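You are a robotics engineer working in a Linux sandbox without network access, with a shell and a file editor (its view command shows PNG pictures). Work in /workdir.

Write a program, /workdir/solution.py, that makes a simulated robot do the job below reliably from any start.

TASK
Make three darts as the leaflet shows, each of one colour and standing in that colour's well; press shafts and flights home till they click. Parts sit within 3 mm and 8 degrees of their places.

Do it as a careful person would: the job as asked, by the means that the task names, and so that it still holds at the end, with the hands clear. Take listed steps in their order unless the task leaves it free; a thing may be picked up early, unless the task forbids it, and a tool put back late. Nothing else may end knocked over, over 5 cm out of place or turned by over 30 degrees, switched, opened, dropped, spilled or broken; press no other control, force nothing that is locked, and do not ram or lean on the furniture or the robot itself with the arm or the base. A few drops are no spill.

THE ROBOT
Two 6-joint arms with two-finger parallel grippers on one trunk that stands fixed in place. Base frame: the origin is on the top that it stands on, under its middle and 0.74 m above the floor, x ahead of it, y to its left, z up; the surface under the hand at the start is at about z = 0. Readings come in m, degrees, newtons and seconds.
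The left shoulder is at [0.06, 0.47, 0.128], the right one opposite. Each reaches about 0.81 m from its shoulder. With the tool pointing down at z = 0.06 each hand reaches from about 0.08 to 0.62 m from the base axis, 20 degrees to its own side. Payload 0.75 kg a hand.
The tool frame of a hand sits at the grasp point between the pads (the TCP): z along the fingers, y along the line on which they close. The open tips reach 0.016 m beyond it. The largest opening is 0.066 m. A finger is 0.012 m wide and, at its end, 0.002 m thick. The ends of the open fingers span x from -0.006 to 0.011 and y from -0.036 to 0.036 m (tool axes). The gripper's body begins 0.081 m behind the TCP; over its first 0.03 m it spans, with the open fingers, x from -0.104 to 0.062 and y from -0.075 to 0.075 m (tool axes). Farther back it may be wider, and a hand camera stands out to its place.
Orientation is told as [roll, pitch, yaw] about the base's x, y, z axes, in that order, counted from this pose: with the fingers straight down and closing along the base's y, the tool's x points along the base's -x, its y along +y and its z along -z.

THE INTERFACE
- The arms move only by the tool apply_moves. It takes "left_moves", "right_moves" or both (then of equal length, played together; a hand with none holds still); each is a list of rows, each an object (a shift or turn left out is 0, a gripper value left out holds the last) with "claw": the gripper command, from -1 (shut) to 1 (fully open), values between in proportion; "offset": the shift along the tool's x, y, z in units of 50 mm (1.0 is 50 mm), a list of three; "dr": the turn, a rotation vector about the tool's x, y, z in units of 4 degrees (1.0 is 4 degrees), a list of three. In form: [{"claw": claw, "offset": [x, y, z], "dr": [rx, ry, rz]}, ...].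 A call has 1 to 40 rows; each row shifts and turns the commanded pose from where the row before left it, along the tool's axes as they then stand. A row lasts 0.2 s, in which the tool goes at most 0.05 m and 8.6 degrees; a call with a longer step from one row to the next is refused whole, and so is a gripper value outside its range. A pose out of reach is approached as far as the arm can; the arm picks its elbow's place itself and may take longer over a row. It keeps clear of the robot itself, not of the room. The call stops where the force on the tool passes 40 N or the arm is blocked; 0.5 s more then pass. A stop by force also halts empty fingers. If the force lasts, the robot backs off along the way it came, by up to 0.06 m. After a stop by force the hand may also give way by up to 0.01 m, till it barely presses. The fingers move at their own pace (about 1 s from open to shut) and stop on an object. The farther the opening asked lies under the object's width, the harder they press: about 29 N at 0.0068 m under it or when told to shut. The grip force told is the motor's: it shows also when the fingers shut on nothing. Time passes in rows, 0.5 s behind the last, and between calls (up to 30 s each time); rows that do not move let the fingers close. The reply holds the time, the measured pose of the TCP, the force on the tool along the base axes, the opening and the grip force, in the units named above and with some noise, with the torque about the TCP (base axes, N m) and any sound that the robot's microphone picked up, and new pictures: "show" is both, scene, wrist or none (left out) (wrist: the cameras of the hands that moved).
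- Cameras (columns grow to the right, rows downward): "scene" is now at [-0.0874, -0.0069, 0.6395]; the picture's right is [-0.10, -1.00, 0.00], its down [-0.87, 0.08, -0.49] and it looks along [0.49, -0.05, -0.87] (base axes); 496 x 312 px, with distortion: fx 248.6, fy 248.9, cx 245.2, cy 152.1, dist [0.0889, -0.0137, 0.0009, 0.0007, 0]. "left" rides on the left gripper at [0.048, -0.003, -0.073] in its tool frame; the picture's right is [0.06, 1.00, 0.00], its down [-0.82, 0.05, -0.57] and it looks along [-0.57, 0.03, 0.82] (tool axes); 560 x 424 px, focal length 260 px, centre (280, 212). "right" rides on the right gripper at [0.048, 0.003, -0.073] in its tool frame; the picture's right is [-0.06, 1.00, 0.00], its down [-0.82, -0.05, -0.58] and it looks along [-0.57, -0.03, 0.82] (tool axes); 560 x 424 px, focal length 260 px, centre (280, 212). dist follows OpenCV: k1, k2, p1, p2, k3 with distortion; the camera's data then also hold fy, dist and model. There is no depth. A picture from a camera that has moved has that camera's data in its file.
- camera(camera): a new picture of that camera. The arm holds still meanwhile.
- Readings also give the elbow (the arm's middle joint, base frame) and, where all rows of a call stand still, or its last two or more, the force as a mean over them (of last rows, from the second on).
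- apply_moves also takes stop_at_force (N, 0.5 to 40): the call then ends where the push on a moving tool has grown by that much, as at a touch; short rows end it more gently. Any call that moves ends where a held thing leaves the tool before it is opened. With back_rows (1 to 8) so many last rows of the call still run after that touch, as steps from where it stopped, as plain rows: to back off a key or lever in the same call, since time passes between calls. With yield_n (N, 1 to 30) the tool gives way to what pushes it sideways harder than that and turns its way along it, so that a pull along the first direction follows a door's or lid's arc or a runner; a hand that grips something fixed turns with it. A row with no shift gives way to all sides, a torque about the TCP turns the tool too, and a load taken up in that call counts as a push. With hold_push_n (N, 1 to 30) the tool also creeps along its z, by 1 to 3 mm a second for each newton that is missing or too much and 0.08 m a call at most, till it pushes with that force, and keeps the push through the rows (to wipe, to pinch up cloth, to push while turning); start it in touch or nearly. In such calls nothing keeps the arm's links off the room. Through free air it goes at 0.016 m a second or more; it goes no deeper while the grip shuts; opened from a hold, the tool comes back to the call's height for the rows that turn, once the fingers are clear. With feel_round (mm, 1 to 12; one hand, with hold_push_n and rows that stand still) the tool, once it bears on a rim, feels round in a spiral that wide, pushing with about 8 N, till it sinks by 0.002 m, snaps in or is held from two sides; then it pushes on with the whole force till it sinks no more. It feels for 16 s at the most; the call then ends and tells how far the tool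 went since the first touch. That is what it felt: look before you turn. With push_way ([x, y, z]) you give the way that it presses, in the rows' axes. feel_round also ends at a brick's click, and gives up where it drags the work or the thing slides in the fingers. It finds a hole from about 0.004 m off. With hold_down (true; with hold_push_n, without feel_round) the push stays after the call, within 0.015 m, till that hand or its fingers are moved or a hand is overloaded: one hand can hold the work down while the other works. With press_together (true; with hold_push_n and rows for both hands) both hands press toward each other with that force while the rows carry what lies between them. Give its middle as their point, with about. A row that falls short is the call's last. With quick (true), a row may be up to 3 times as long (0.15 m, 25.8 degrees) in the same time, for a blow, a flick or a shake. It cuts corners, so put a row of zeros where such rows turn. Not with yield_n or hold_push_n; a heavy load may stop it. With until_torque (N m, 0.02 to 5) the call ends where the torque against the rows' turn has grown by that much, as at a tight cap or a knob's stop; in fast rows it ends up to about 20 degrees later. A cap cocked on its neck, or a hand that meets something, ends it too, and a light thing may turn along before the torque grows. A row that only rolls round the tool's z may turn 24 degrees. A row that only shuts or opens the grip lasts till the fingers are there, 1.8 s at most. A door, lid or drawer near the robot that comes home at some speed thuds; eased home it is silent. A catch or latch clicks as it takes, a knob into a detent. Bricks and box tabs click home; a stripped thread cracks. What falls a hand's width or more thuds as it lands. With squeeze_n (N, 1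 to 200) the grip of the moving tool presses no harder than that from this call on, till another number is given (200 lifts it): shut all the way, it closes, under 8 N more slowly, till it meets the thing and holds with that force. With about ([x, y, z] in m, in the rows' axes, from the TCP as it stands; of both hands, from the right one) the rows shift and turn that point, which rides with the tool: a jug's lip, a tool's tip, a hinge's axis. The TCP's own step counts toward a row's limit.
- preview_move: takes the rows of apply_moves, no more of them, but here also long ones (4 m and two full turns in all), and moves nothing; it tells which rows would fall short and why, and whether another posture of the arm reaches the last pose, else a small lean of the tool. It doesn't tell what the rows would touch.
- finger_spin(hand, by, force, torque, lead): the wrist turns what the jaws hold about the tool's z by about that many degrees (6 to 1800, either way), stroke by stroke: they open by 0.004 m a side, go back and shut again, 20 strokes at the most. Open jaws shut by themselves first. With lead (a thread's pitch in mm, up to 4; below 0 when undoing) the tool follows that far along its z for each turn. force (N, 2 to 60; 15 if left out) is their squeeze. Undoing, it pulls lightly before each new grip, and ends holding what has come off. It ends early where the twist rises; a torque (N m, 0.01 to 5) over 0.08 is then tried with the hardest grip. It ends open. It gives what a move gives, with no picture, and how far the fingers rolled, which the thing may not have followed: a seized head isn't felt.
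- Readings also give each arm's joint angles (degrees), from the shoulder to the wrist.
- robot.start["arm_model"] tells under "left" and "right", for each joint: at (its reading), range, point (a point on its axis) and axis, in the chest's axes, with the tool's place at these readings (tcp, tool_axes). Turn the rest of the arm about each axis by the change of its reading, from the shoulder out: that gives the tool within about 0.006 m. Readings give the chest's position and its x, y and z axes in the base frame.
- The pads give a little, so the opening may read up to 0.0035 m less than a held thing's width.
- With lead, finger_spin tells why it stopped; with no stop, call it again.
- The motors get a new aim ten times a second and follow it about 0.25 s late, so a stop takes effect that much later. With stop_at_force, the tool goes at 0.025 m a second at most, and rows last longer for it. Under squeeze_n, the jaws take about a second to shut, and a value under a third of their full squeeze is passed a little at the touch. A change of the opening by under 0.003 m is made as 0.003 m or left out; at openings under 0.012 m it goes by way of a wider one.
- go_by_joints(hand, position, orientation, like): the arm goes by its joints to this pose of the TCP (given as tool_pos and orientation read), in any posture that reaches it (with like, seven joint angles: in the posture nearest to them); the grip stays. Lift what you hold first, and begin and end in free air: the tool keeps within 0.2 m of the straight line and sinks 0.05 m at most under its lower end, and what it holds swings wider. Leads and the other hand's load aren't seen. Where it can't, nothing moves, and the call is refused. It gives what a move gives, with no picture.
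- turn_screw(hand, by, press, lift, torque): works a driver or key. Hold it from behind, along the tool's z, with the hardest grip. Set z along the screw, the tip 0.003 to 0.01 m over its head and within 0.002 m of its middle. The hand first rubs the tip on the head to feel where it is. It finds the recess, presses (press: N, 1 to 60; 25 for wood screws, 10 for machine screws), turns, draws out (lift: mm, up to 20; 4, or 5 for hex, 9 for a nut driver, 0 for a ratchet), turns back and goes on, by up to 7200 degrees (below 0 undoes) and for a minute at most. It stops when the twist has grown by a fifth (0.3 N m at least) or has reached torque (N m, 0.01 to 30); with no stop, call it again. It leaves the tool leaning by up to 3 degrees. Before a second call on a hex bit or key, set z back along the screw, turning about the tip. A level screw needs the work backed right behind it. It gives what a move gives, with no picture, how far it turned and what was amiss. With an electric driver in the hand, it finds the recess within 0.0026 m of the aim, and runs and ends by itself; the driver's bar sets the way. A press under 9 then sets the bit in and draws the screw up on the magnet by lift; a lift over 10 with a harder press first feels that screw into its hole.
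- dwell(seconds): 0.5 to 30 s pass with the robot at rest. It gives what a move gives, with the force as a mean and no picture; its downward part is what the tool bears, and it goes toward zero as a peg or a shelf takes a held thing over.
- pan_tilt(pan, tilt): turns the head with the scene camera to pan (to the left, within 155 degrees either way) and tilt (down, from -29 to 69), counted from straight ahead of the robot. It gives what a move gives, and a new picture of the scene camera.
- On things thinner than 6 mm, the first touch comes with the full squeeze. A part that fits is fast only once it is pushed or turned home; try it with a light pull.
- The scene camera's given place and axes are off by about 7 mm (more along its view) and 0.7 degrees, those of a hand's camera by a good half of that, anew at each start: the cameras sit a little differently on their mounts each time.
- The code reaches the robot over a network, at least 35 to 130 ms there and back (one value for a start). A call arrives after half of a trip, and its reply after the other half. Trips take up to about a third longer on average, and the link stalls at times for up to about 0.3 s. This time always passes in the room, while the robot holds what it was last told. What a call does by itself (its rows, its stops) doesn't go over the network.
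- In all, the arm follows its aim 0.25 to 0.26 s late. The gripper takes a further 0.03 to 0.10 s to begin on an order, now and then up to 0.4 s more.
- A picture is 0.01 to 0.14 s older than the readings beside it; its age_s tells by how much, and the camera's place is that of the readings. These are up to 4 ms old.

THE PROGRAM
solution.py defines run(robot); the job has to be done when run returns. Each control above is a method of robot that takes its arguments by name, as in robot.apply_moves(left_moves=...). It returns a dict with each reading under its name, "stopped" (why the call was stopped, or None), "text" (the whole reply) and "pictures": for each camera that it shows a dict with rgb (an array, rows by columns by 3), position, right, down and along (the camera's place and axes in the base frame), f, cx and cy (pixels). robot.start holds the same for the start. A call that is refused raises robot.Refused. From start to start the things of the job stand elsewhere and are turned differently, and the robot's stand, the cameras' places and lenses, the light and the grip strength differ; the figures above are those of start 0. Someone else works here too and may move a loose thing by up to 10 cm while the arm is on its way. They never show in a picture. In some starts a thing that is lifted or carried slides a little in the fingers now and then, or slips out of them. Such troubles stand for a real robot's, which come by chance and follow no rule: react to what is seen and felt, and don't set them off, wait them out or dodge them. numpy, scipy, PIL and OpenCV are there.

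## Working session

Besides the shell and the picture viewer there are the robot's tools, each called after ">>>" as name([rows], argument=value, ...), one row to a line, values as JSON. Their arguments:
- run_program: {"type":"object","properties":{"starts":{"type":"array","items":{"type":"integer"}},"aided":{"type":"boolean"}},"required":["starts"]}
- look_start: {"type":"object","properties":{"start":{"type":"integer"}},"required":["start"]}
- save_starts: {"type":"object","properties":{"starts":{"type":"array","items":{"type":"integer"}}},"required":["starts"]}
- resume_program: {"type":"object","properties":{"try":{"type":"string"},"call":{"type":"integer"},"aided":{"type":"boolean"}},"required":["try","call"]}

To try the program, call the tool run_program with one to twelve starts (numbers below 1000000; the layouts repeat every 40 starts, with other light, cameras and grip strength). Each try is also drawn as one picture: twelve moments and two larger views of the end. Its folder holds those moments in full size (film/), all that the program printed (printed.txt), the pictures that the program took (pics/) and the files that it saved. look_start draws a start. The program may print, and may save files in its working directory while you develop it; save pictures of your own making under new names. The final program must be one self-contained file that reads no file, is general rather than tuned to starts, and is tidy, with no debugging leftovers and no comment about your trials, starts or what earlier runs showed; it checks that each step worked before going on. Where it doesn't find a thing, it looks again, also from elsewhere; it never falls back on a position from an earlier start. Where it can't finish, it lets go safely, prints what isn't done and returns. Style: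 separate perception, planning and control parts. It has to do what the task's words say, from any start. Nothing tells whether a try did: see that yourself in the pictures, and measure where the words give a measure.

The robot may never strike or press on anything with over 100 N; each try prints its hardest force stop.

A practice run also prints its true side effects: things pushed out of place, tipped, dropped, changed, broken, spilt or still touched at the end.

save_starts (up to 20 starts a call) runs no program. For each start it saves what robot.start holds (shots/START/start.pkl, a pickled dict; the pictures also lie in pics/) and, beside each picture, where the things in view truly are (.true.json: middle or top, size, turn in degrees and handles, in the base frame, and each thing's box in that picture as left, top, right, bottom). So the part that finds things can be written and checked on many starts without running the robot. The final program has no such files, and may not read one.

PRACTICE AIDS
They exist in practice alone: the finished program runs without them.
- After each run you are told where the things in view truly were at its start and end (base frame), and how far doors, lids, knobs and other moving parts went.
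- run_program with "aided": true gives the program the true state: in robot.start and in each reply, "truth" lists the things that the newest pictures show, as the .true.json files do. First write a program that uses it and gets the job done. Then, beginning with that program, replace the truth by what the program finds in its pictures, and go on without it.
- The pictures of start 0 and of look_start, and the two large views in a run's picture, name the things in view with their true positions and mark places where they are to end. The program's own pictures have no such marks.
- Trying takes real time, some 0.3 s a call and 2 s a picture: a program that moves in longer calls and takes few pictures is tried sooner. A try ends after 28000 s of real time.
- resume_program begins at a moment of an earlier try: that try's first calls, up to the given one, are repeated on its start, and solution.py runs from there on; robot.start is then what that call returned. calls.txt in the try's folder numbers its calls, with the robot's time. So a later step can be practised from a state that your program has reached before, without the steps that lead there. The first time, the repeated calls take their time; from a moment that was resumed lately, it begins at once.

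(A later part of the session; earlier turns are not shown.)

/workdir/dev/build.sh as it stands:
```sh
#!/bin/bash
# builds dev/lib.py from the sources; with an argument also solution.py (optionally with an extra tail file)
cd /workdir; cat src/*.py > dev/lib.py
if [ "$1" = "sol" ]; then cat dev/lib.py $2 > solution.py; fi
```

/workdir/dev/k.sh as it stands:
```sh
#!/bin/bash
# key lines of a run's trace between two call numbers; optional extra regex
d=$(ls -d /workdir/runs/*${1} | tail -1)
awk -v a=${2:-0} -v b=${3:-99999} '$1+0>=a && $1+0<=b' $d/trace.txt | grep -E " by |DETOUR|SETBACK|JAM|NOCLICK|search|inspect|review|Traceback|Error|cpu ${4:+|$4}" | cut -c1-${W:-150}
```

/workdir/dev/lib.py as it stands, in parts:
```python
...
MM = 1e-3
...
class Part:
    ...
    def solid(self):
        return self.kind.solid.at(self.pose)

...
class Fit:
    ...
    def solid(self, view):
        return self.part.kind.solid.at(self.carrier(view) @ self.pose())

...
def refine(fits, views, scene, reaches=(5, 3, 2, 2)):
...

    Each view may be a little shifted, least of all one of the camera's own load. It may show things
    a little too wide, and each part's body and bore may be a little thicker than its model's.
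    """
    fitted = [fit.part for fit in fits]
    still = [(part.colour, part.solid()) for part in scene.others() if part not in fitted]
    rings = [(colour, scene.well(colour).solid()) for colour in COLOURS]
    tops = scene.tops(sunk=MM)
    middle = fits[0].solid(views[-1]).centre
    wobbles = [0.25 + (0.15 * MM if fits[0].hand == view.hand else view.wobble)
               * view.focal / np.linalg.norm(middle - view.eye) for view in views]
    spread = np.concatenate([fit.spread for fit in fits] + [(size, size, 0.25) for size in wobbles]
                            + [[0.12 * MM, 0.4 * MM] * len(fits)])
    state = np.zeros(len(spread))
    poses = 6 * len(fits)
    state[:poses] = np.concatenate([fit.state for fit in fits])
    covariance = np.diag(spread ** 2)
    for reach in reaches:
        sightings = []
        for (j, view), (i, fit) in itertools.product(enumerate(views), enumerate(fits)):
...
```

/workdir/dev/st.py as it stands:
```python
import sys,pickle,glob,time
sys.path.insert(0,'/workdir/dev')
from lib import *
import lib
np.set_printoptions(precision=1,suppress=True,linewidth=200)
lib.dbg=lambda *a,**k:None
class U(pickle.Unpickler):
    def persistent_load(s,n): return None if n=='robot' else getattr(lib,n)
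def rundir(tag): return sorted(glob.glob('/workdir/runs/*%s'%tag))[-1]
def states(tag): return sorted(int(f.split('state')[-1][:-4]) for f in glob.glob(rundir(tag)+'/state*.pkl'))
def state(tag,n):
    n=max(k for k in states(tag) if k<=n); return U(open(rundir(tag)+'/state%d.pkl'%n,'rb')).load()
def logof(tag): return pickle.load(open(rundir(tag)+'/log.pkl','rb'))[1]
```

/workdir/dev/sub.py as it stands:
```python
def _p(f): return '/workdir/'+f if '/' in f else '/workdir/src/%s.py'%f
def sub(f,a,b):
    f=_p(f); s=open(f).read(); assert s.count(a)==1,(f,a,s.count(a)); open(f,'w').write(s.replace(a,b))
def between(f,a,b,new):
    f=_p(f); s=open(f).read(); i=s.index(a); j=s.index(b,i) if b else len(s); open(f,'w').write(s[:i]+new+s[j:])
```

View /workdir/runs/040_start134/film.png

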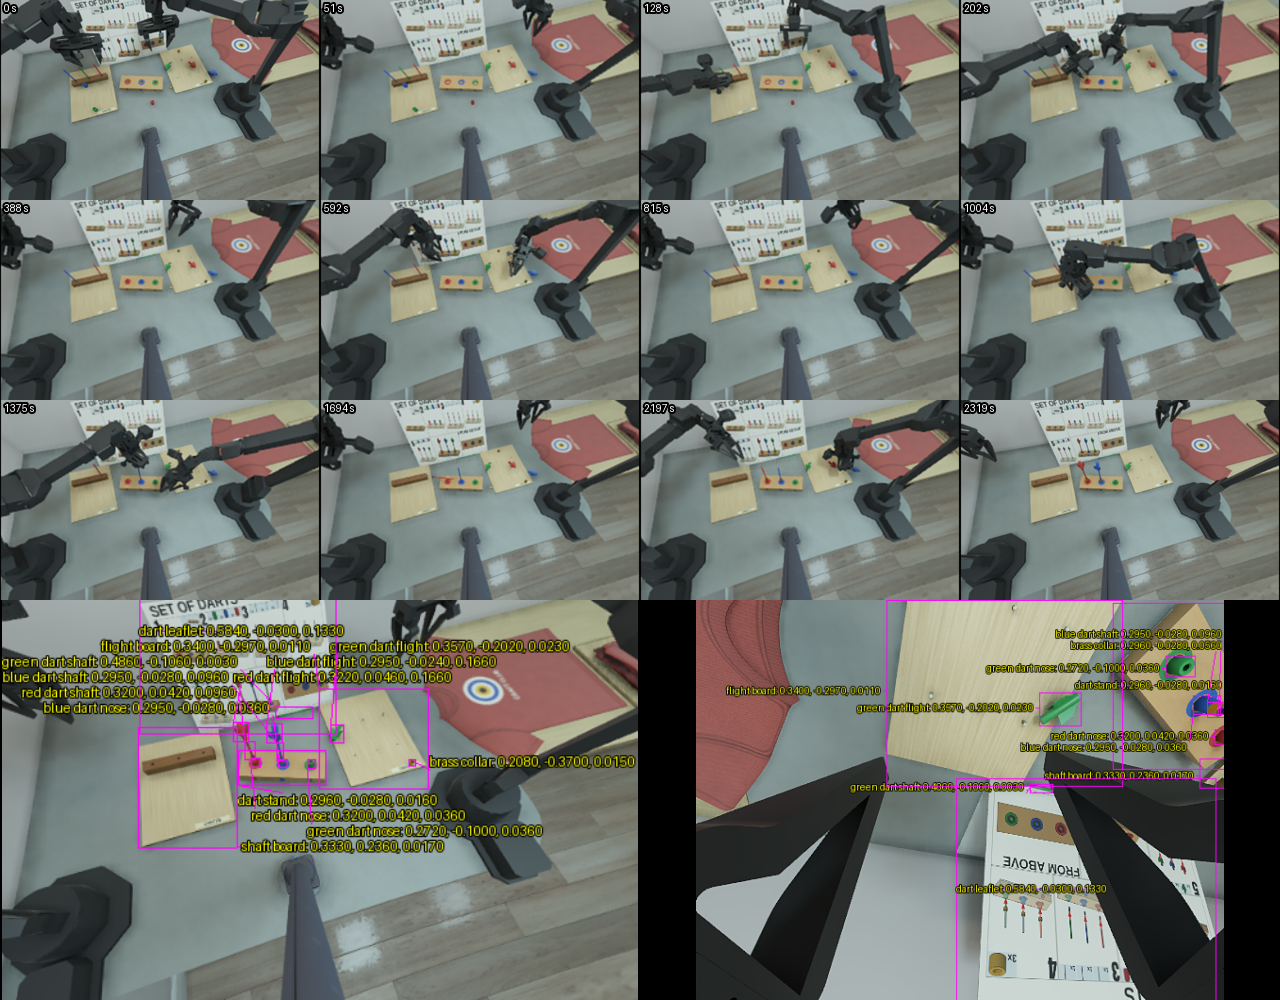

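```bash
cd /workdir; cat > tmp/e.py <<'E'
from sub import *
sub('50_parts', '''    middle = fits[0].solid(views[-1]).centre
    wobbles = [0.25 + (0.15 * MM if fits[0].hand == view.hand else view.wobble)
               * view.focal / np.linalg.norm(middle - view.eye) for view in views]
''', '''    wobbles = [0.25 + (0.15 * MM if fits[0].hand == view.hand else view.wobble)
               * view.focal / np.linalg.norm(fits[0].solid(view).centre - view.eye) for view in views]
''')
E
dev/py tmp/e.py; dev/build.sh; grep -E "green flight|  grip" runs/040_start132/trace.txt | grep -A3 -m1 "DETOUR" | cut -c1-130; W=150 dev/k.sh 040_start133 90 330 "INJECT|reach|  grip" | head -40
```

```text
 727 1030.3 green flight DETOUR inf 3.64 False
 735 1042.9   grip 31.70 7.20 purchase 0.00
 746 1055.7   search green flight [ 314.8 -198.3   33.5] 1 [ 312.5 -223.1   24.9] None
 746 1055.7 green flight by right cost 2.6 tilt 44.00
  92 121.1   reach True moved 0.7 turned 0.0 [-0.7  1.5 -1.9] | err [-5.7  0.2  1. ] t0
  96 127.3   reach True moved 0.2 turned 0.0 [-0.4  0.  -0.7] | err [-5.6  0.1  0.9] t0
  97 128.6   grip 16.60 31.20 purchase 13.75
 102 136.7 INJECT blue nose [286.1 105.7 135.2] None
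 102 136.7 SETBACK blue nose injected slip 
 107 141.6   search blue nose [288.6 102.4  25. ] 1 [285.4 117.9   8.7] None
 110 146.1   inspect blue nose False
 110 146.1 SETBACK blue nose the blue nose is not where it was 
 115 152.9   search blue nose [285.4 117.9  25. ] 1 [282.4 116.7   8.7] None
 173 215.7 blue nose DETOUR inf 2.90 False
 177 231.4   reach False moved 2.8 turned 0.0 [ 4.   6.4 46.3]
 177 231.4 SETBACK blue nose the blue nose is not where it was 
 182 237.1   search blue nose [283.2 123.1  25. ] 1 [282.4 116.5   8.7] None
 185 241.6   inspect blue nose False
 185 241.6 SETBACK blue nose the blue nose is not where it was 
 190 248.0   search blue nose [282.4 116.5  25. ] 1 [282.5 116.3   8.7] None
 251 325.9   inspect blue nose (array([ 1. , -0.2, -0.2]), np.float64(1.1116903273788785)) | err [-7.5  1.   1.9] t56
 251 325.9 blue nose DETOUR inf 0.60 False
 255 334.7   reach False moved 0.0 turned 0.0 [ 6.7 -2.1 44. ]
 255 334.7 SETBACK blue nose the blue nose is not where it was 
 260 338.8   search blue nose [283.5 120.   25. ] 1 [283.1 116.2   8.7] None
 263 343.9   inspect blue nose False
 263 343.9 SETBACK blue nose the blue nose is not where it was 
 268 350.7   search blue nose [283.1 116.2  25. ] 1 [282.5 116.5   8.7] None
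 329 429.1   inspect blue nose (array([ 0.4, -0.9, -0.1]), np.float64(1.2)) | err [-7.3  2.   0.7] t56
 329 429.1 blue nose DETOUR inf 1.42 False
```

```bash
cd /workdir; dev/build.sh sol dev/tail.py; cp -r src tmp/src_v9; rm -rf runs/030* runs/032* runs/035* runs/036*
```

```text
(no output)
```

>>> run_program(starts=[160,171,172,173,174,175,176,177,178,179,180,212], aided=true)

```text
start 160: the program ran to its end; ended at 781 s after 540 calls; force stops 0; side effects: none; picture: runs/041_start160/film.png
truly, at the start (base frame, m): dart stand middle [0.261, -0.024, 0.016], turned -106.0 degrees; red dart nose middle [0.374, 0.088, 0.014], turned -58.0 degrees; brass collar middle [0.368, -0.278, 0.015], turned -52.0 degrees; blue dart nose middle [0.423, 0.338, 0.023], turned -147.0 degrees; brass collar middle [0.471, -0.266, 0.007], turned 90.0 degrees; green dart nose middle [0.326, 0.34, 0.023], turned 80.0 degrees; brass collar middle [0.283, -0.386, 0.015], turned -54.0 degrees; red dart shaft middle [0.358, 0.17, 0.071], turned -88.0 degrees; red dart flight middle [0.212, -0.213, 0.023], turned -39.0 degrees; blue dart shaft middle [0.355, 0.3, 0.071], turned -88.0 degrees; blue dart flight middle [0.405, -0.164, 0.014], turned -177.0 degrees; green dart shaft middle [0.356, 0.235, 0.071], turned -88.0 degrees; green dart flight middle [0.402, -0.45, 0.014], turned 93.0 degrees; dart leaflet middle [0.55, -0.026, 0.133], turned -88.0 degrees; shaft board middle [0.296, 0.233, 0.017], turned -88.0 degrees; flight board middle [0.311, -0.298, 0.011], turned -88.0 degrees
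truly, at the end (base frame, m): dart stand middle [0.261, -0.024, 0.016], turned -106.0 degrees; red dart nose middle [0.282, 0.048, 0.036], turned -55.0 degrees; brass collar middle [0.261, -0.024, 0.056], turned -125.0 degrees; blue dart nose middle [0.261, -0.024, 0.036], turned -148.0 degrees; brass collar middle [0.282, 0.048, 0.056], turned -65.0 degrees; green dart nose middle [0.24, -0.096, 0.036], turned 83.0 degrees; brass collar middle [0.24, -0.096, 0.056], turned 24.0 degrees; red dart shaft middle [0.282, 0.048, 0.096], turned -59.0 degrees; red dart flight middle [0.279, 0.052, 0.166], turned -145.0 degrees; blue dart shaft middle [0.261, -0.024, 0.096], turned -179.0 degrees; blue dart flight middle [0.262, -0.028, 0.166], turned 19.0 degrees; green dart shaft middle [0.24, -0.096, 0.096], turned -103.0 degrees; green dart flight middle [0.24, -0.091, 0.166], turned -180.0 degrees; flight board middle [0.311, -0.298, 0.011], turned -88.0 degrees; shaft board middle [0.296, 0.233, 0.017], turned -88.0 degrees; dart leaflet middle [0.55, -0.026, 0.133], turned -88.0 degrees
Setback with the red dart: the brass collar is not where it was.
All three darts are made.

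start 171: the program ran to its end; ended at 1337 s after 961 calls; force stops 0; side effects: none; picture: runs/041_start171/film.png
truly, at the start (base frame, m): dart stand middle [0.253, -0.026, 0.016], turned -95.0 degrees; red dart nose middle [0.398, 0.051, 0.014], turned 85.0 degrees; brass collar middle [0.187, -0.194, 0.015], turned 132.0 degrees; blue dart nose middle [0.296, 0.113, 0.009], turned -178.0 degrees; brass collar middle [0.437, -0.359, 0.015], turned 103.0 degrees; green dart nose middle [0.194, 0.214, 0.023], turned 79.0 degrees; brass collar middle [0.297, -0.388, 0.015], turned -129.0 degrees; red dart shaft middle [0.38, 0.182, 0.071], turned -89.0 degrees; red dart flight middle [0.472, -0.313, 0.023], turned -79.0 degrees; blue dart shaft middle [0.377, 0.312, 0.071], turned -89.0 degrees; blue dart flight middle [0.159, -0.115, 0.014], turned 15.0 degrees; green dart shaft middle [0.379, 0.247, 0.071], turned -89.0 degrees; green dart flight middle [0.179, -0.38, 0.011], turned -169.0 degrees; dart leaflet middle [0.571, -0.015, 0.133], turned -89.0 degrees; shaft board middle [0.318, 0.246, 0.017], turned -89.0 degrees; flight board middle [0.331, -0.285, 0.011], turned -89.0 degrees
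truly, at the end (base frame, m): dart stand middle [0.233, -0.048, 0.016], turned -96.0 degrees; red dart nose middle [0.24, 0.027, 0.036], turned 85.0 degrees; brass collar middle [0.24, 0.027, 0.056], turned 77.0 degrees; blue dart nose middle [0.233, -0.049, 0.036], turned 5.0 degrees; brass collar middle [0.224, -0.123, 0.056], turned 149.0 degrees; green dart nose middle [0.224, -0.123, 0.036], turned -132.0 degrees; brass collar middle [0.233, -0.049, 0.056], turned -103.0 degrees; red dart shaft middle [0.24, 0.027, 0.096], turned 120.0 degrees; red dart flight middle [0.242, 0.031, 0.166], turned 151.0 degrees; blue dart shaft middle [0.233, -0.049, 0.096], turned 151.0 degrees; blue dart flight middle [0.159, -0.115, 0.014], turned 15.0 degrees; green dart shaft middle [0.224, -0.123, 0.096], turned 119.0 degrees; green dart flight middle [0.222, -0.119, 0.166], turned -150.0 degrees; flight board middle [0.331, -0.285, 0.011], turned -89.0 degrees; shaft board middle [0.318, 0.246, 0.017], turned -89.0 degrees; dart leaflet middle [0.571, -0.015, 0.133], turned -89.0 degrees
Setback with the green dart: the green well is not seen where it should be.
Setback with the green dart: the green well is not seen where it should be.
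Setback with the blue dart: no hand can get at the blue flight.
Setback with the blue dart: no hand can get at the blue flight.
Setback with the blue dart: no hand can get at the blue flight.
Setback with the blue dart: no hand can get at the blue flight.
Setback with the blue dart: no hand can get at the blue flight.
Setback with the blue dart: no hand can get at the blue flight.
Setback with the blue dart: no hand can get at the blue flight.
Setback with the blue dart: no hand can get at the blue flight.
Setback with the blue dart: no hand can get at the blue flight.
Setback with the blue dart: no hand can get at the blue flight.
Setback with the blue dart: no hand can get at the blue flight.
Setback with the blue dart: no hand can get at the blue flight.
Not done: the blue dart still needs its flight.

start 172: the program ran to its end; ended at 807 s after 548 calls; force stops 0; side effects: none; picture: runs/041_start172/film.png
truly, at the start (base frame, m): dart stand middle [0.265, -0.019, 0.016], turned -91.0 degrees; red dart nose middle [0.329, 0.44, 0.014], turned -145.0 degrees; brass collar middle [0.316, -0.485, 0.006], turned -63.0 degrees; blue dart nose middle [0.489, 0.31, 0.009], turned -76.0 degrees; brass collar middle [0.358, 0.026, 0.006], turned 115.0 degrees; green dart nose middle [0.35, -0.019, 0.014], turned -31.0 degrees; brass collar middle [0.128, -0.269, 0.006], turned 35.0 degrees; red dart shaft middle [0.38, 0.173, 0.071], turned -90.0 degrees; red dart flight middle [0.244, -0.291, 0.023], turned 49.0 degrees; blue dart shaft middle [0.38, 0.303, 0.071], turned -90.0 degrees; blue dart flight middle [0.363, -0.327, 0.023], turned 14.0 degrees; green dart shaft middle [0.38, 0.238, 0.071], turned -90.0 degrees; green dart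 flight middle [0.196, -0.43, 0.014], turned -96.0 degrees; flight board middle [0.32, -0.293, 0.011], turned -90.0 degrees; shaft board middle [0.32, 0.238, 0.017], turned -90.0 degrees; dart leaflet middle [0.566, -0.028, 0.133], turned -90.0 degrees
truly, at the end (base frame, m): dart stand middle [0.265, -0.019, 0.016], turned -91.0 degrees; red dart nose middle [0.267, 0.056, 0.036], turned -145.0 degrees; brass collar middle [0.265, -0.019, 0.056], turned -109.0 degrees; blue dart nose middle [0.265, -0.019, 0.036], turned -133.0 degrees; brass collar middle [0.264, -0.094, 0.056], turned 146.0 degrees; green dart nose middle [0.264, -0.094, 0.036], turned -30.0 degrees; brass collar middle [0.267, 0.056, 0.056], turned -86.0 degrees; red dart shaft middle [0.267, 0.056, 0.096], turned -120.0 degrees; red dart flight middle [0.269, 0.06, 0.166], turned 155.0 degrees; blue dart shaft middle [0.265, -0.019, 0.096], turned -151.0 degrees; blue dart flight middle [0.268, -0.015, 0.166], turned 143.0 degrees; green dart shaft middle [0.264, -0.094, 0.096], turned -149.0 degrees; green dart flight middle [0.267, -0.091, 0.166], turned 135.0 degrees; flight board middle [0.32, -0.293, 0.011], turned -90.0 degrees; shaft board middle [0.32, 0.238, 0.017], turned -90.0 degrees; dart leaflet middle [0.566, -0.028, 0.133], turned -90.0 degrees
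Setback with the blue dart: the blue nose is not where it was.
All three darts are made.

start 173: the program ran to its end; ended at 774 s after 525 calls; force stops 0; side effects: none; picture: runs/041_start173/film.png
truly, at the start (base frame, m): dart stand middle [0.273, -0.019, 0.016], turned -88.0 degrees; red dart nose middle [0.4, 0.134, 0.023], turned 15.0 degrees; brass collar middle [0.365, -0.507, 0.006], turned -14.0 degrees; blue dart nose middle [0.366, 0.338, 0.023], turned -161.0 degrees; brass collar middle [0.201, -0.251, 0.015], turned -142.0 degrees; green dart nose middle [0.384, 0.017, 0.014], turned 139.0 degrees; brass collar middle [0.193, -0.308, 0.015], turned -152.0 degrees; red dart shaft middle [0.392, 0.169, 0.071], turned -91.0 degrees; red dart flight middle [0.413, -0.118, 0.014], turned 35.0 degrees; blue dart shaft middle [0.394, 0.299, 0.071], turned -91.0 degrees; blue dart flight middle [0.421, -0.197, 0.023], turned 65.0 degrees; green dart shaft middle [0.393, 0.234, 0.071], turned -91.0 degrees; green dart flight middle [0.383, -0.4, 0.023], turned 133.0 degrees; flight board middle [0.325, -0.296, 0.011], turned -91.0 degrees; shaft board middle [0.333, 0.235, 0.017], turned -91.0 degrees; dart leaflet middle [0.575, -0.035, 0.133], turned -91.0 degrees
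truly, at the end (base frame, m): dart stand middle [0.273, -0.019, 0.016], turned -88.0 degrees; red dart nose middle [0.271, 0.056, 0.036], turned 89.0 degrees; brass collar middle [0.276, -0.094, 0.056], turned 75.0 degrees; blue dart nose middle [0.273, -0.018, 0.036], turned -155.0 degrees; brass collar middle [0.274, -0.018, 0.056], turned 134.0 degrees; green dart nose middle [0.276, -0.094, 0.036], turned 141.0 degrees; brass collar middle [0.271, 0.056, 0.056], turned 10.0 degrees; red dart shaft middle [0.271, 0.056, 0.096], turned -15.0 degrees; red dart flight middle [0.274, 0.059, 0.166], turned 135.0 degrees; blue dart shaft middle [0.273, -0.018, 0.096], turned -175.0 degrees; blue dart flight middle [0.278, -0.018, 0.166], turned 92.0 degrees; green dart shaft middle [0.276, -0.094, 0.096], turned -12.0 degrees; green dart flight middle [0.279, -0.09, 0.166], turned 147.0 degrees; flight board middle [0.325, -0.297, 0.011], turned -91.0 degrees; shaft board middle [0.332, 0.236, 0.017], turned -91.0 degrees; dart leaflet middle [0.575, -0.035, 0.133], turned -91.0 degrees
All three darts are made.

start 174: the program ran to its end; ended at 830 s after 559 calls; force stops 0; side effects: none; picture: runs/041_start174/film.png
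truly, at the start (base frame, m): dart stand middle [0.295, -0.028, 0.016], turned -109.0 degrees; red dart nose middle [0.17, -0.055, 0.014], turned 52.0 degrees; blue dart nose middle [0.367, 0.264, 0.023], turned 104.0 degrees; brass collar middle [0.208, -0.37, 0.015], turned -10.0 degrees; green dart nose middle [0.212, 0.226, 0.023], turned -120.0 degrees; red dart shaft middle [0.395, 0.17, 0.071], turned -89.0 degrees; red dart flight middle [0.329, -0.336, 0.023], turned 119.0 degrees; blue dart shaft middle [0.394, 0.3, 0.071], turned -89.0 degrees; blue dart flight middle [0.246, -0.426, 0.014], turned 143.0 degrees; green dart shaft middle [0.395, 0.235, 0.071], turned -89.0 degrees; green dart flight middle [0.357, -0.202, 0.023], turned 51.0 degrees; shaft board middle [0.335, 0.234, 0.017], turned -90.0 degrees; flight board middle [0.34, -0.297, 0.011], turned -89.0 degrees; dart leaflet middle [0.584, -0.029, 0.133], turned -89.0 degrees
truly, at the end (base frame, m): dart stand middle [0.295, -0.028, 0.016], turned -109.0 degrees; red dart nose middle [0.32, 0.043, 0.036], turned -77.0 degrees; brass collar middle [0.32, 0.043, 0.056], turned 173.0 degrees; blue dart nose middle [0.296, -0.028, 0.036], turned 15.0 degrees; brass collar middle [0.296, -0.028, 0.056], turned 78.0 degrees; green dart nose middle [0.272, -0.099, 0.036], turned -65.0 degrees; brass collar middle [0.271, -0.099, 0.056], turned -34.0 degrees; red dart shaft middle [0.32, 0.043, 0.096], turned 160.0 degrees; red dart flight middle [0.323, 0.046, 0.166], turned 126.0 degrees; blue dart shaft middle [0.296, -0.028, 0.096], turned -151.0 degrees; blue dart flight middle [0.299, -0.025, 0.166], turned 132.0 degrees; green dart shaft middle [0.272, -0.099, 0.096], turned 120.0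 degrees; green dart flight middle [0.276, -0.098, 0.166], turned 105.0 degrees; flight board middle [0.339, -0.297, 0.011], turned -89.0 degrees; shaft board middle [0.333, 0.235, 0.017], turned -89.0 degrees; dart leaflet middle [0.584, -0.029, 0.133], turned -89.0 degrees
Setback with the green dart: the right hand finds no clear way.
Setback with the green dart: the green flight is not where it was.
All three darts are made.

start 175: the program ran to its end; ended at 740 s after 509 calls; force stops 0; side effects: none; picture: runs/041_start175/film.png
truly, at the start (base frame, m): dart stand middle [0.25, -0.024, 0.016], turned -83.0 degrees; red dart nose middle [0.208, 0.122, 0.023], turned 105.0 degrees; brass collar middle [0.39, -0.138, 0.006], turned -71.0 degrees; blue dart nose middle [0.182, 0.285, 0.023], turned 90.0 degrees; brass collar middle [0.392, -0.328, 0.015], turned 9.0 degrees; green dart nose middle [0.127, 0.047, 0.014], turned 36.0 degrees; brass collar middle [0.131, -0.102, 0.006], turned -51.0 degrees; red dart shaft middle [0.368, 0.161, 0.071], turned -91.0 degrees; red dart flight middle [0.216, -0.427, 0.007], turned 69.0 degrees; blue dart shaft middle [0.37, 0.291, 0.071], turned -91.0 degrees; blue dart flight middle [0.359, -0.071, 0.014], turned -32.0 degrees; green dart shaft middle [0.369, 0.226, 0.071], turned -91.0 degrees; green dart flight middle [0.142, -0.276, 0.014], turned -2.0 degrees; shaft board middle [0.309, 0.227, 0.017], turned -91.0 degrees; dart leaflet middle [0.551, -0.042, 0.133], turned -91.0 degrees; flight board middle [0.301, -0.304, 0.011], turned -91.0 degrees
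truly, at the end (base frame, m): dart stand middle [0.25, -0.024, 0.016], turned -83.0 degrees; red dart nose middle [0.242, 0.05, 0.036], turned 103.0 degrees; brass collar middle [0.251, -0.024, 0.056], turned 151.0 degrees; blue dart nose middle [0.251, -0.025, 0.036], turned -136.0 degrees; brass collar middle [0.259, -0.099, 0.056], turned 68.0 degrees; green dart nose middle [0.259, -0.099, 0.036], turned 126.0 degrees; brass collar middle [0.242, 0.05, 0.056], turned -79.0 degrees; red dart shaft middle [0.242, 0.05, 0.096], turned -15.0 degrees; red dart flight middle [0.238, 0.053, 0.166], turned -121.0 degrees; blue dart shaft middle [0.251, -0.025, 0.096], turned 136.0 degrees; blue dart flight middle [0.249, -0.02, 0.166], turned -163.0 degrees; green dart shaft middle [0.259, -0.099, 0.096], turned -29.0 degrees; green dart flight middle [0.255, -0.097, 0.166], turned -118.0 degrees; flight board middle [0.301, -0.304, 0.011], turned -91.0 degrees; shaft board middle [0.309, 0.227, 0.017], turned -91.0 degrees; dart leaflet middle [0.551, -0.042, 0.133], turned -91.0 degrees
All three darts are made.

start 176: the program ran to its end; ended at 785 s after 538 calls; force stops 0; side effects: none; picture: runs/041_start176/film.png
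truly, at the start (base frame, m): dart stand middle [0.27, -0.028, 0.016], turned -90.0 degrees; red dart nose middle [0.324, 0.312, 0.023], turned -130.0 degrees; blue dart nose middle [0.338, 0.152, 0.023], turned -170.0 degrees; brass collar middle [0.348, -0.353, 0.015], turned -147.0 degrees; green dart nose middle [0.355, 0.084, 0.014], turned 178.0 degrees; red dart shaft middle [0.366, 0.183, 0.071], turned -92.0 degrees; red dart flight middle [0.399, -0.203, 0.023], turned 121.0 degrees; blue dart shaft middle [0.37, 0.313, 0.071], turned -92.0 degrees; blue dart flight middle [0.363, -0.125, 0.014], turned 180.0 degrees; green dart shaft middle [0.368, 0.248, 0.071], turned -92.0 degrees; green dart flight middle [0.168, 0.018, 0.014], turned 133.0 degrees; shaft board middle [0.308, 0.25, 0.017], turned -92.0 degrees; flight board middle [0.291, -0.281, 0.011], turned -92.0 degrees; dart leaflet middle [0.546, -0.024, 0.133], turned -92.0 degrees
truly, at the end (base frame, m): dart stand middle [0.27, -0.028, 0.016], turned -90.0 degrees; blue dart nose middle [0.27, -0.028, 0.036], turned 54.0 degrees; brass collar middle [0.27, -0.028, 0.056], turned -136.0 degrees; green dart nose middle [0.27, -0.103, 0.036], turned 12.0 degrees; brass collar middle [0.27, -0.103, 0.056], turned 31.0 degrees; red dart shaft middle [0.27, 0.048, 0.096], turned -45.0 degrees; red dart flight middle [0.272, 0.051, 0.166], turned 146.0 degrees; blue dart shaft middle [0.27, -0.028, 0.096], turned -95.0 degrees; blue dart flight middle [0.27, -0.033, 0.166], turned 1.0 degrees; green dart shaft middle [0.27, -0.103, 0.096], turned -151.0 degrees; green dart flight middle [0.273, -0.106, 0.166], turned 46.0 degrees; shaft board middle [0.307, 0.25, 0.017], turned -92.0 degrees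; flight board middle [0.29, -0.281, 0.011], turned -92.0 degrees; dart leaflet middle [0.546, -0.024, 0.133], turned -92.0 degrees
All three darts are made.

start 177: the program ran to its end; ended at 933 s after 606 calls; force stops 0; side effects: none; picture: runs/041_start177/film.png
truly, at the start (base frame, m): dart stand middle [0.244, -0.036, 0.016], turned -98.0 degrees; red dart nose middle [0.385, 0.113, 0.023], turned 137.0 degrees; brass collar middle [0.41, -0.293, 0.015], turned -165.0 degrees; blue dart nose middle [0.147, 0.226, 0.009], turned -90.0 degrees; brass collar middle [0.296, -0.211, 0.015], turned 46.0 degrees; green dart nose middle [0.225, 0.299, 0.023], turned -117.0 degrees; brass collar middle [0.235, -0.27, 0.015], turned 26.0 degrees; red dart shaft middle [0.382, 0.15, 0.071], turned -90.0 degrees; red dart flight middle [0.489, -0.387, 0.007], turned 144.0 degrees; blue dart shaft middle [0.383, 0.28, 0.071], turned -90.0 degrees; blue dart flight middle [0.342, -0.142, 0.014], turned 41.0 degrees; green dart shaft middle [0.383, 0.215, 0.071], turned -90.0 degrees; green dart flight middle [0.271, -0.27, 0.023], turned 94.0 degrees; shaft board middle [0.322, 0.215, 0.017], turned -90.0 degrees; flight board middle [0.319, -0.316, 0.011], turned -90.0 degrees; dart leaflet middle [0.567, -0.052, 0.133], turned -90.0 degrees
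truly, at the end (base frame, m): dart stand middle [0.244, -0.036, 0.016], turned -98.0 degrees; red dart nose middle [0.255, 0.039, 0.036], turned -164.0 degrees; brass collar middle [0.233, -0.109, 0.056], turned 75.0 degrees; blue dart nose middle [0.244, -0.035, 0.036], turned 29.0 degrees; brass collar middle [0.244, -0.035, 0.056], turned 30.0 degrees; green dart nose middle [0.233, -0.11, 0.036], turned 126.0 degrees; brass collar middle [0.255, 0.038, 0.056], turned 68.0 degrees; red dart shaft middle [0.255, 0.039, 0.096], turned 165.0 degrees; red dart flight middle [0.253, 0.043, 0.166], turned -148.0 degrees; blue dart shaft middle [0.244, -0.035, 0.096], turned -120.0 degrees; blue dart flight middle [0.246, -0.031, 0.166], turned 151.0 degrees; green dart shaft middle [0.233, -0.11, 0.096], turned -15.0 degrees; green dart flight middle [0.235, -0.105, 0.166], turned 160.0 degrees; flight board middle [0.318, -0.315, 0.011], turned -91.0 degrees; shaft board middle [0.322, 0.216, 0.017], turned -90.0 degrees; dart leaflet middle [0.568, -0.052, 0.133], turned -90.0 degrees
Setback with the green dart: the green nose is not where it was.
Setback with the red dart: the red flight is not where it was.
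All three darts are made.

start 178: the program ran to its end; ended at 735 s after 490 calls; force stops 0; side effects: none; picture: runs/041_start178/film.png
truly, at the start (base frame, m): dart stand middle [0.27, -0.028, 0.016], turned -90.0 degrees; red dart nose middle [0.419, 0.123, 0.009], turned -176.0 degrees; brass collar middle [0.378, -0.253, 0.015], turned -103.0 degrees; blue dart nose middle [0.178, 0.004, 0.014], turned -153.0 degrees; brass collar middle [0.133, -0.18, 0.006], turned 24.0 degrees; green dart nose middle [0.352, 0.068, 0.014], turned -23.0 degrees; red dart shaft middle [0.357, 0.188, 0.071], turned -87.0 degrees; red dart flight middle [0.445, -0.34, 0.023], turned -16.0 degrees; blue dart shaft middle [0.35, 0.318, 0.071], turned -87.0 degrees; blue dart flight middle [0.354, -0.11, 0.014], turned 53.0 degrees; green dart shaft middle [0.353, 0.253, 0.071], turned -87.0 degrees; green dart flight middle [0.367, -0.318, 0.023], turned -35.0 degrees; flight board middle [0.324, -0.28, 0.011], turned -87.0 degrees; dart leaflet middle [0.554, -0.002, 0.133], turned -87.0 degrees; shaft board middle [0.293, 0.25, 0.017], turned -87.0 degrees
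truly, at the end (base frame, m): dart stand middle [0.27, -0.028, 0.016], turned -90.0 degrees; red dart nose middle [0.27, 0.047, 0.036], turned -21.0 degrees; blue dart nose middle [0.27, -0.028, 0.036], turned -123.0 degrees; brass collar middle [0.27, -0.028, 0.056], turned 41.0 degrees; green dart nose middle [0.27, -0.103, 0.036], turned -82.0 degrees; brass collar middle [0.27, -0.103, 0.056], turned 110.0 degrees; red dart shaft middle [0.27, 0.047, 0.096], turned 145.0 degrees; red dart flight middle [0.272, 0.051, 0.166], turned 151.0 degrees; blue dart shaft middle [0.27, -0.028, 0.096], turned -15.0 degrees; blue dart flight middle [0.271, -0.024, 0.166], turned 164.0 degrees; green dart shaft middle [0.27, -0.103, 0.096], turned -14.0 degrees; green dart flight middle [0.271, -0.098, 0.166], turned 164.0 degrees; flight board middle [0.324, -0.28, 0.011], turned -87.0 degrees; shaft board middle [0.293, 0.25, 0.017], turned -87.0 degrees; dart leaflet middle [0.554, -0.002, 0.133], turned -87.0 degrees
All three darts are made.

start 179: the program ran to its end; ended at 905 s after 579 calls; force stops 0; side effects: none; picture: runs/041_start179/film.png
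truly, at the start (base frame, m): dart stand middle [0.261, -0.022, 0.016], turned -95.0 degrees; red dart nose middle [0.304, 0.195, 0.023], turned 178.0 degrees; brass collar middle [0.429, -0.331, 0.015], turned 122.0 degrees; blue dart nose middle [0.162, 0.146, 0.009], turned 86.0 degrees; brass collar middle [0.395, -0.107, 0.006], turned -12.0 degrees; green dart nose middle [0.349, 0.367, 0.014], turned -142.0 degrees; brass collar middle [0.369, -0.054, 0.006], turned -28.0 degrees; red dart shaft middle [0.392, 0.171, 0.071], turned -90.0 degrees; red dart flight middle [0.443, -0.243, 0.023], turned -23.0 degrees; blue dart shaft middle [0.392, 0.301, 0.071], turned -90.0 degrees; blue dart flight middle [0.235, -0.227, 0.023], turned -74.0 degrees; green dart shaft middle [0.392, 0.236, 0.071], turned -90.0 degrees; green dart flight middle [0.165, -0.183, 0.007], turned 149.0 degrees; shaft board middle [0.332, 0.236, 0.017], turned -90.0 degrees; flight board middle [0.331, -0.295, 0.011], turned -90.0 degrees; dart leaflet middle [0.578, -0.031, 0.133], turned -90.0 degrees
truly, at the end (base frame, m): dart stand middle [0.261, -0.022, 0.016], turned -95.0 degrees; red dart nose middle [0.267, 0.053, 0.036], turned 178.0 degrees; brass collar middle [0.254, -0.097, 0.056], turned 166.0 degrees; blue dart nose middle [0.261, -0.022, 0.036], turned -16.0 degrees; brass collar middle [0.268, 0.052, 0.056], turned -74.0 degrees; green dart nose middle [0.255, -0.097, 0.036], turned -127.0 degrees; brass collar middle [0.26, -0.021, 0.056], turned -178.0 degrees; red dart shaft middle [0.267, 0.053, 0.096], turned -29.0 degrees; red dart flight middle [0.27, 0.056, 0.166], turned 147.0 degrees; blue dart shaft middle [0.261, -0.022, 0.096], turned 150.0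 degrees; blue dart flight middle [0.265, -0.021, 0.166], turned 90.0 degrees; green dart shaft middle [0.255, -0.097, 0.096], turned -89.0 degrees; green dart flight middle [0.259, -0.096, 0.166], turned 94.0 degrees; flight board middle [0.331, -0.295, 0.011], turned -90.0 degrees; shaft board middle [0.331, 0.236, 0.017], turned -90.0 degrees; dart leaflet middle [0.578, -0.031, 0.133], turned -90.0 degrees
Setback with the blue dart: the blue nose is not where it was.
All three darts are made.

start 180: the program ran to its end; ended at 746 s after 495 calls; force stops 0; side effects: none; picture: runs/041_start180/film.png
truly, at the start (base frame, m): dart stand middle [0.265, -0.015, 0.016], turned -83.0 degrees; red dart nose middle [0.18, -0.005, 0.014], turned -160.0 degrees; blue dart nose middle [0.404, -0.097, 0.014], turned -53.0 degrees; brass collar middle [0.362, -0.174, 0.015], turned 34.0 degrees; green dart nose middle [0.221, 0.17, 0.023], turned 109.0 degrees; red dart shaft middle [0.391, 0.187, 0.071], turned -90.0 degrees; red dart flight middle [0.433, -0.365, 0.023], turned -5.0 degrees; blue dart shaft middle [0.391, 0.317, 0.071], turned -90.0 degrees; blue dart flight middle [0.236, -0.424, 0.014], turned -176.0 degrees; green dart shaft middle [0.391, 0.252, 0.071], turned -90.0 degrees; green dart flight middle [0.175, -0.348, 0.011], turned 43.0 degrees; flight board middle [0.329, -0.279, 0.011], turned -90.0 degrees; dart leaflet middle [0.577, -0.014, 0.133], turned -90.0 degrees; shaft board middle [0.331, 0.253, 0.017], turned -90.0 degrees
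truly, at the end (base frame, m): dart stand middle [0.265, -0.015, 0.016], turned -83.0 degrees; red dart nose middle [0.256, 0.06, 0.036], turned -161.0 degrees; brass collar middle [0.266, -0.015, 0.056], turned -70.0 degrees; blue dart nose middle [0.265, -0.015, 0.036], turned -50.0 degrees; brass collar middle [0.275, -0.089, 0.056], turned 44.0 degrees; green dart nose middle [0.275, -0.089, 0.036], turned -29.0 degrees; brass collar middle [0.256, 0.059, 0.056], turned 79.0 degrees; red dart shaft middle [0.256, 0.06, 0.096], turned -165.0 degrees; red dart flight middle [0.258, 0.064, 0.166], turned 159.0 degrees; blue dart shaft middle [0.265, -0.015, 0.096], turned -149.0 degrees; blue dart flight middle [0.269, -0.012, 0.166], turned 133.0 degrees; green dart shaft middle [0.275, -0.089, 0.096], turned 179.0 degrees; green dart flight middle [0.279, -0.087, 0.166], turned 120.0 degrees; flight board middle [0.329, -0.279, 0.011], turned -90.0 degrees; shaft board middle [0.331, 0.253, 0.017], turned -90.0 degrees; dart leaflet middle [0.577, -0.014, 0.133], turned -90.0 degrees
All three darts are made.

start 212: the program ran to its end; ended at 769 s after 519 calls; force stops 0; side effects: none; picture: runs/041_start212/film.png
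truly, at the start (base frame, m): dart stand middle [0.265, -0.019, 0.016], turned -91.0 degrees; red dart nose middle [0.329, 0.44, 0.014], turned -145.0 degrees; brass collar middle [0.316, -0.485, 0.006], turned -63.0 degrees; blue dart nose middle [0.489, 0.31, 0.009], turned -76.0 degrees; brass collar middle [0.358, 0.026, 0.006], turned 115.0 degrees; green dart nose middle [0.35, -0.018, 0.014], turned -31.0 degrees; brass collar middle [0.128, -0.269, 0.006], turned 36.0 degrees; red dart shaft middle [0.38, 0.173, 0.071], turned -90.0 degrees; red dart flight middle [0.244, -0.291, 0.023], turned 49.0 degrees; blue dart shaft middle [0.38, 0.303, 0.071], turned -90.0 degrees; blue dart flight middle [0.363, -0.327, 0.023], turned 14.0 degrees; green dart shaft middle [0.38, 0.238, 0.071], turned -90.0 degrees; green dart flight middle [0.197, -0.43, 0.014], turned -96.0 degrees; shaft board middle [0.32, 0.238, 0.017], turned -90.0 degrees; flight board middle [0.32, -0.293, 0.011], turned -90.0 degrees; dart leaflet middle [0.566, -0.028, 0.133], turned -90.0 degrees
truly, at the end (base frame, m): dart stand middle [0.265, -0.019, 0.016], turned -91.0 degrees; red dart nose middle [0.267, 0.056, 0.036], turned -39.0 degrees; brass collar middle [0.266, -0.019, 0.056], turned 88.0 degrees; blue dart nose middle [0.266, -0.019, 0.036], turned 31.0 degrees; brass collar middle [0.264, -0.095, 0.056], turned 144.0 degrees; green dart nose middle [0.264, -0.094, 0.036], turned -31.0 degrees; brass collar middle [0.267, 0.056, 0.056], turned -90.0 degrees; red dart shaft middle [0.267, 0.056, 0.096], turned -45.0 degrees; red dart flight middle [0.27, 0.059, 0.166], turned 149.0 degrees; blue dart shaft middle [0.266, -0.019, 0.096], turned -28.0 degrees; blue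 dart flight middle [0.268, -0.015, 0.166], turned 148.0 degrees; green dart shaft middle [0.264, -0.094, 0.096], turned -150.0 degrees; green dart flight middle [0.267, -0.091, 0.166], turned 133.0 degrees; flight board middle [0.32, -0.293, 0.011], turned -90.0 degrees; shaft board middle [0.319, 0.238, 0.017], turned -90.0 degrees; dart leaflet middle [0.566, -0.028, 0.133], turned -90.0 degrees
All three darts are made.
```

```bash
cd /workdir; df -h . | tail -1; ls runs | tail -15; wc -l src/*.py; grep -m3 -n "no hand" runs/041_start171/trace.txt; cd dev; ./py audit.py 041 2>&1 | tail -40
```

```text
/dev/vda        252G   52G   30G  64% /
040_start137
040_start138
040_start139
041_start160
041_start171
041_start172
041_start173
041_start174
041_start175
041_start176
041_start177
041_start178
041_start179
041_start180
041_start212
    41 src/00_head.py
   157 src/10_geometry.py
   158 src/20_arm.py
   165 src/30_things.py
   224 src/40_pictures.py
   179 src/45_calibration.py
   456 src/50_parts.py
   112 src/60_routes.py
   438 src/65_grips.py
   196 src/70_rig.py
   591 src/80_job.py
  2717 total
500: 568 802.7 SETBACK blue flight no hand can get at the blue flight 
503: 570 809.5 SETBACK blue flight no hand can get at the blue flight 
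527: 627 880.3 SETBACK blue flight no hand can get at the blue flight 
Traceback (most recent call last):
  File "/workdir/dev/audit.py", line 5, in <module>
    log=logof(tag); L=open(rundir(tag)+'/trace.txt').read().split('\n'); last={}; col=[]; moves=[]; fmax=0
  File "/workdir/dev/st.py", line 13, in logof
    def logof(tag): return pickle.load(open(rundir(tag)+'/log.pkl','rb'))[1]
                                            ~~~~~~^^^^^
  File "/workdir/dev/st.py", line 9, in rundir
    def rundir(tag): return sorted(glob.glob('/workdir/runs/*%s'%tag))[-1]
                            ~~~~~~~~~~~~~~~~~~~~~~~~~~~~~~~~~~~~~~~~~~^^^^
IndexError: list index out of range
```

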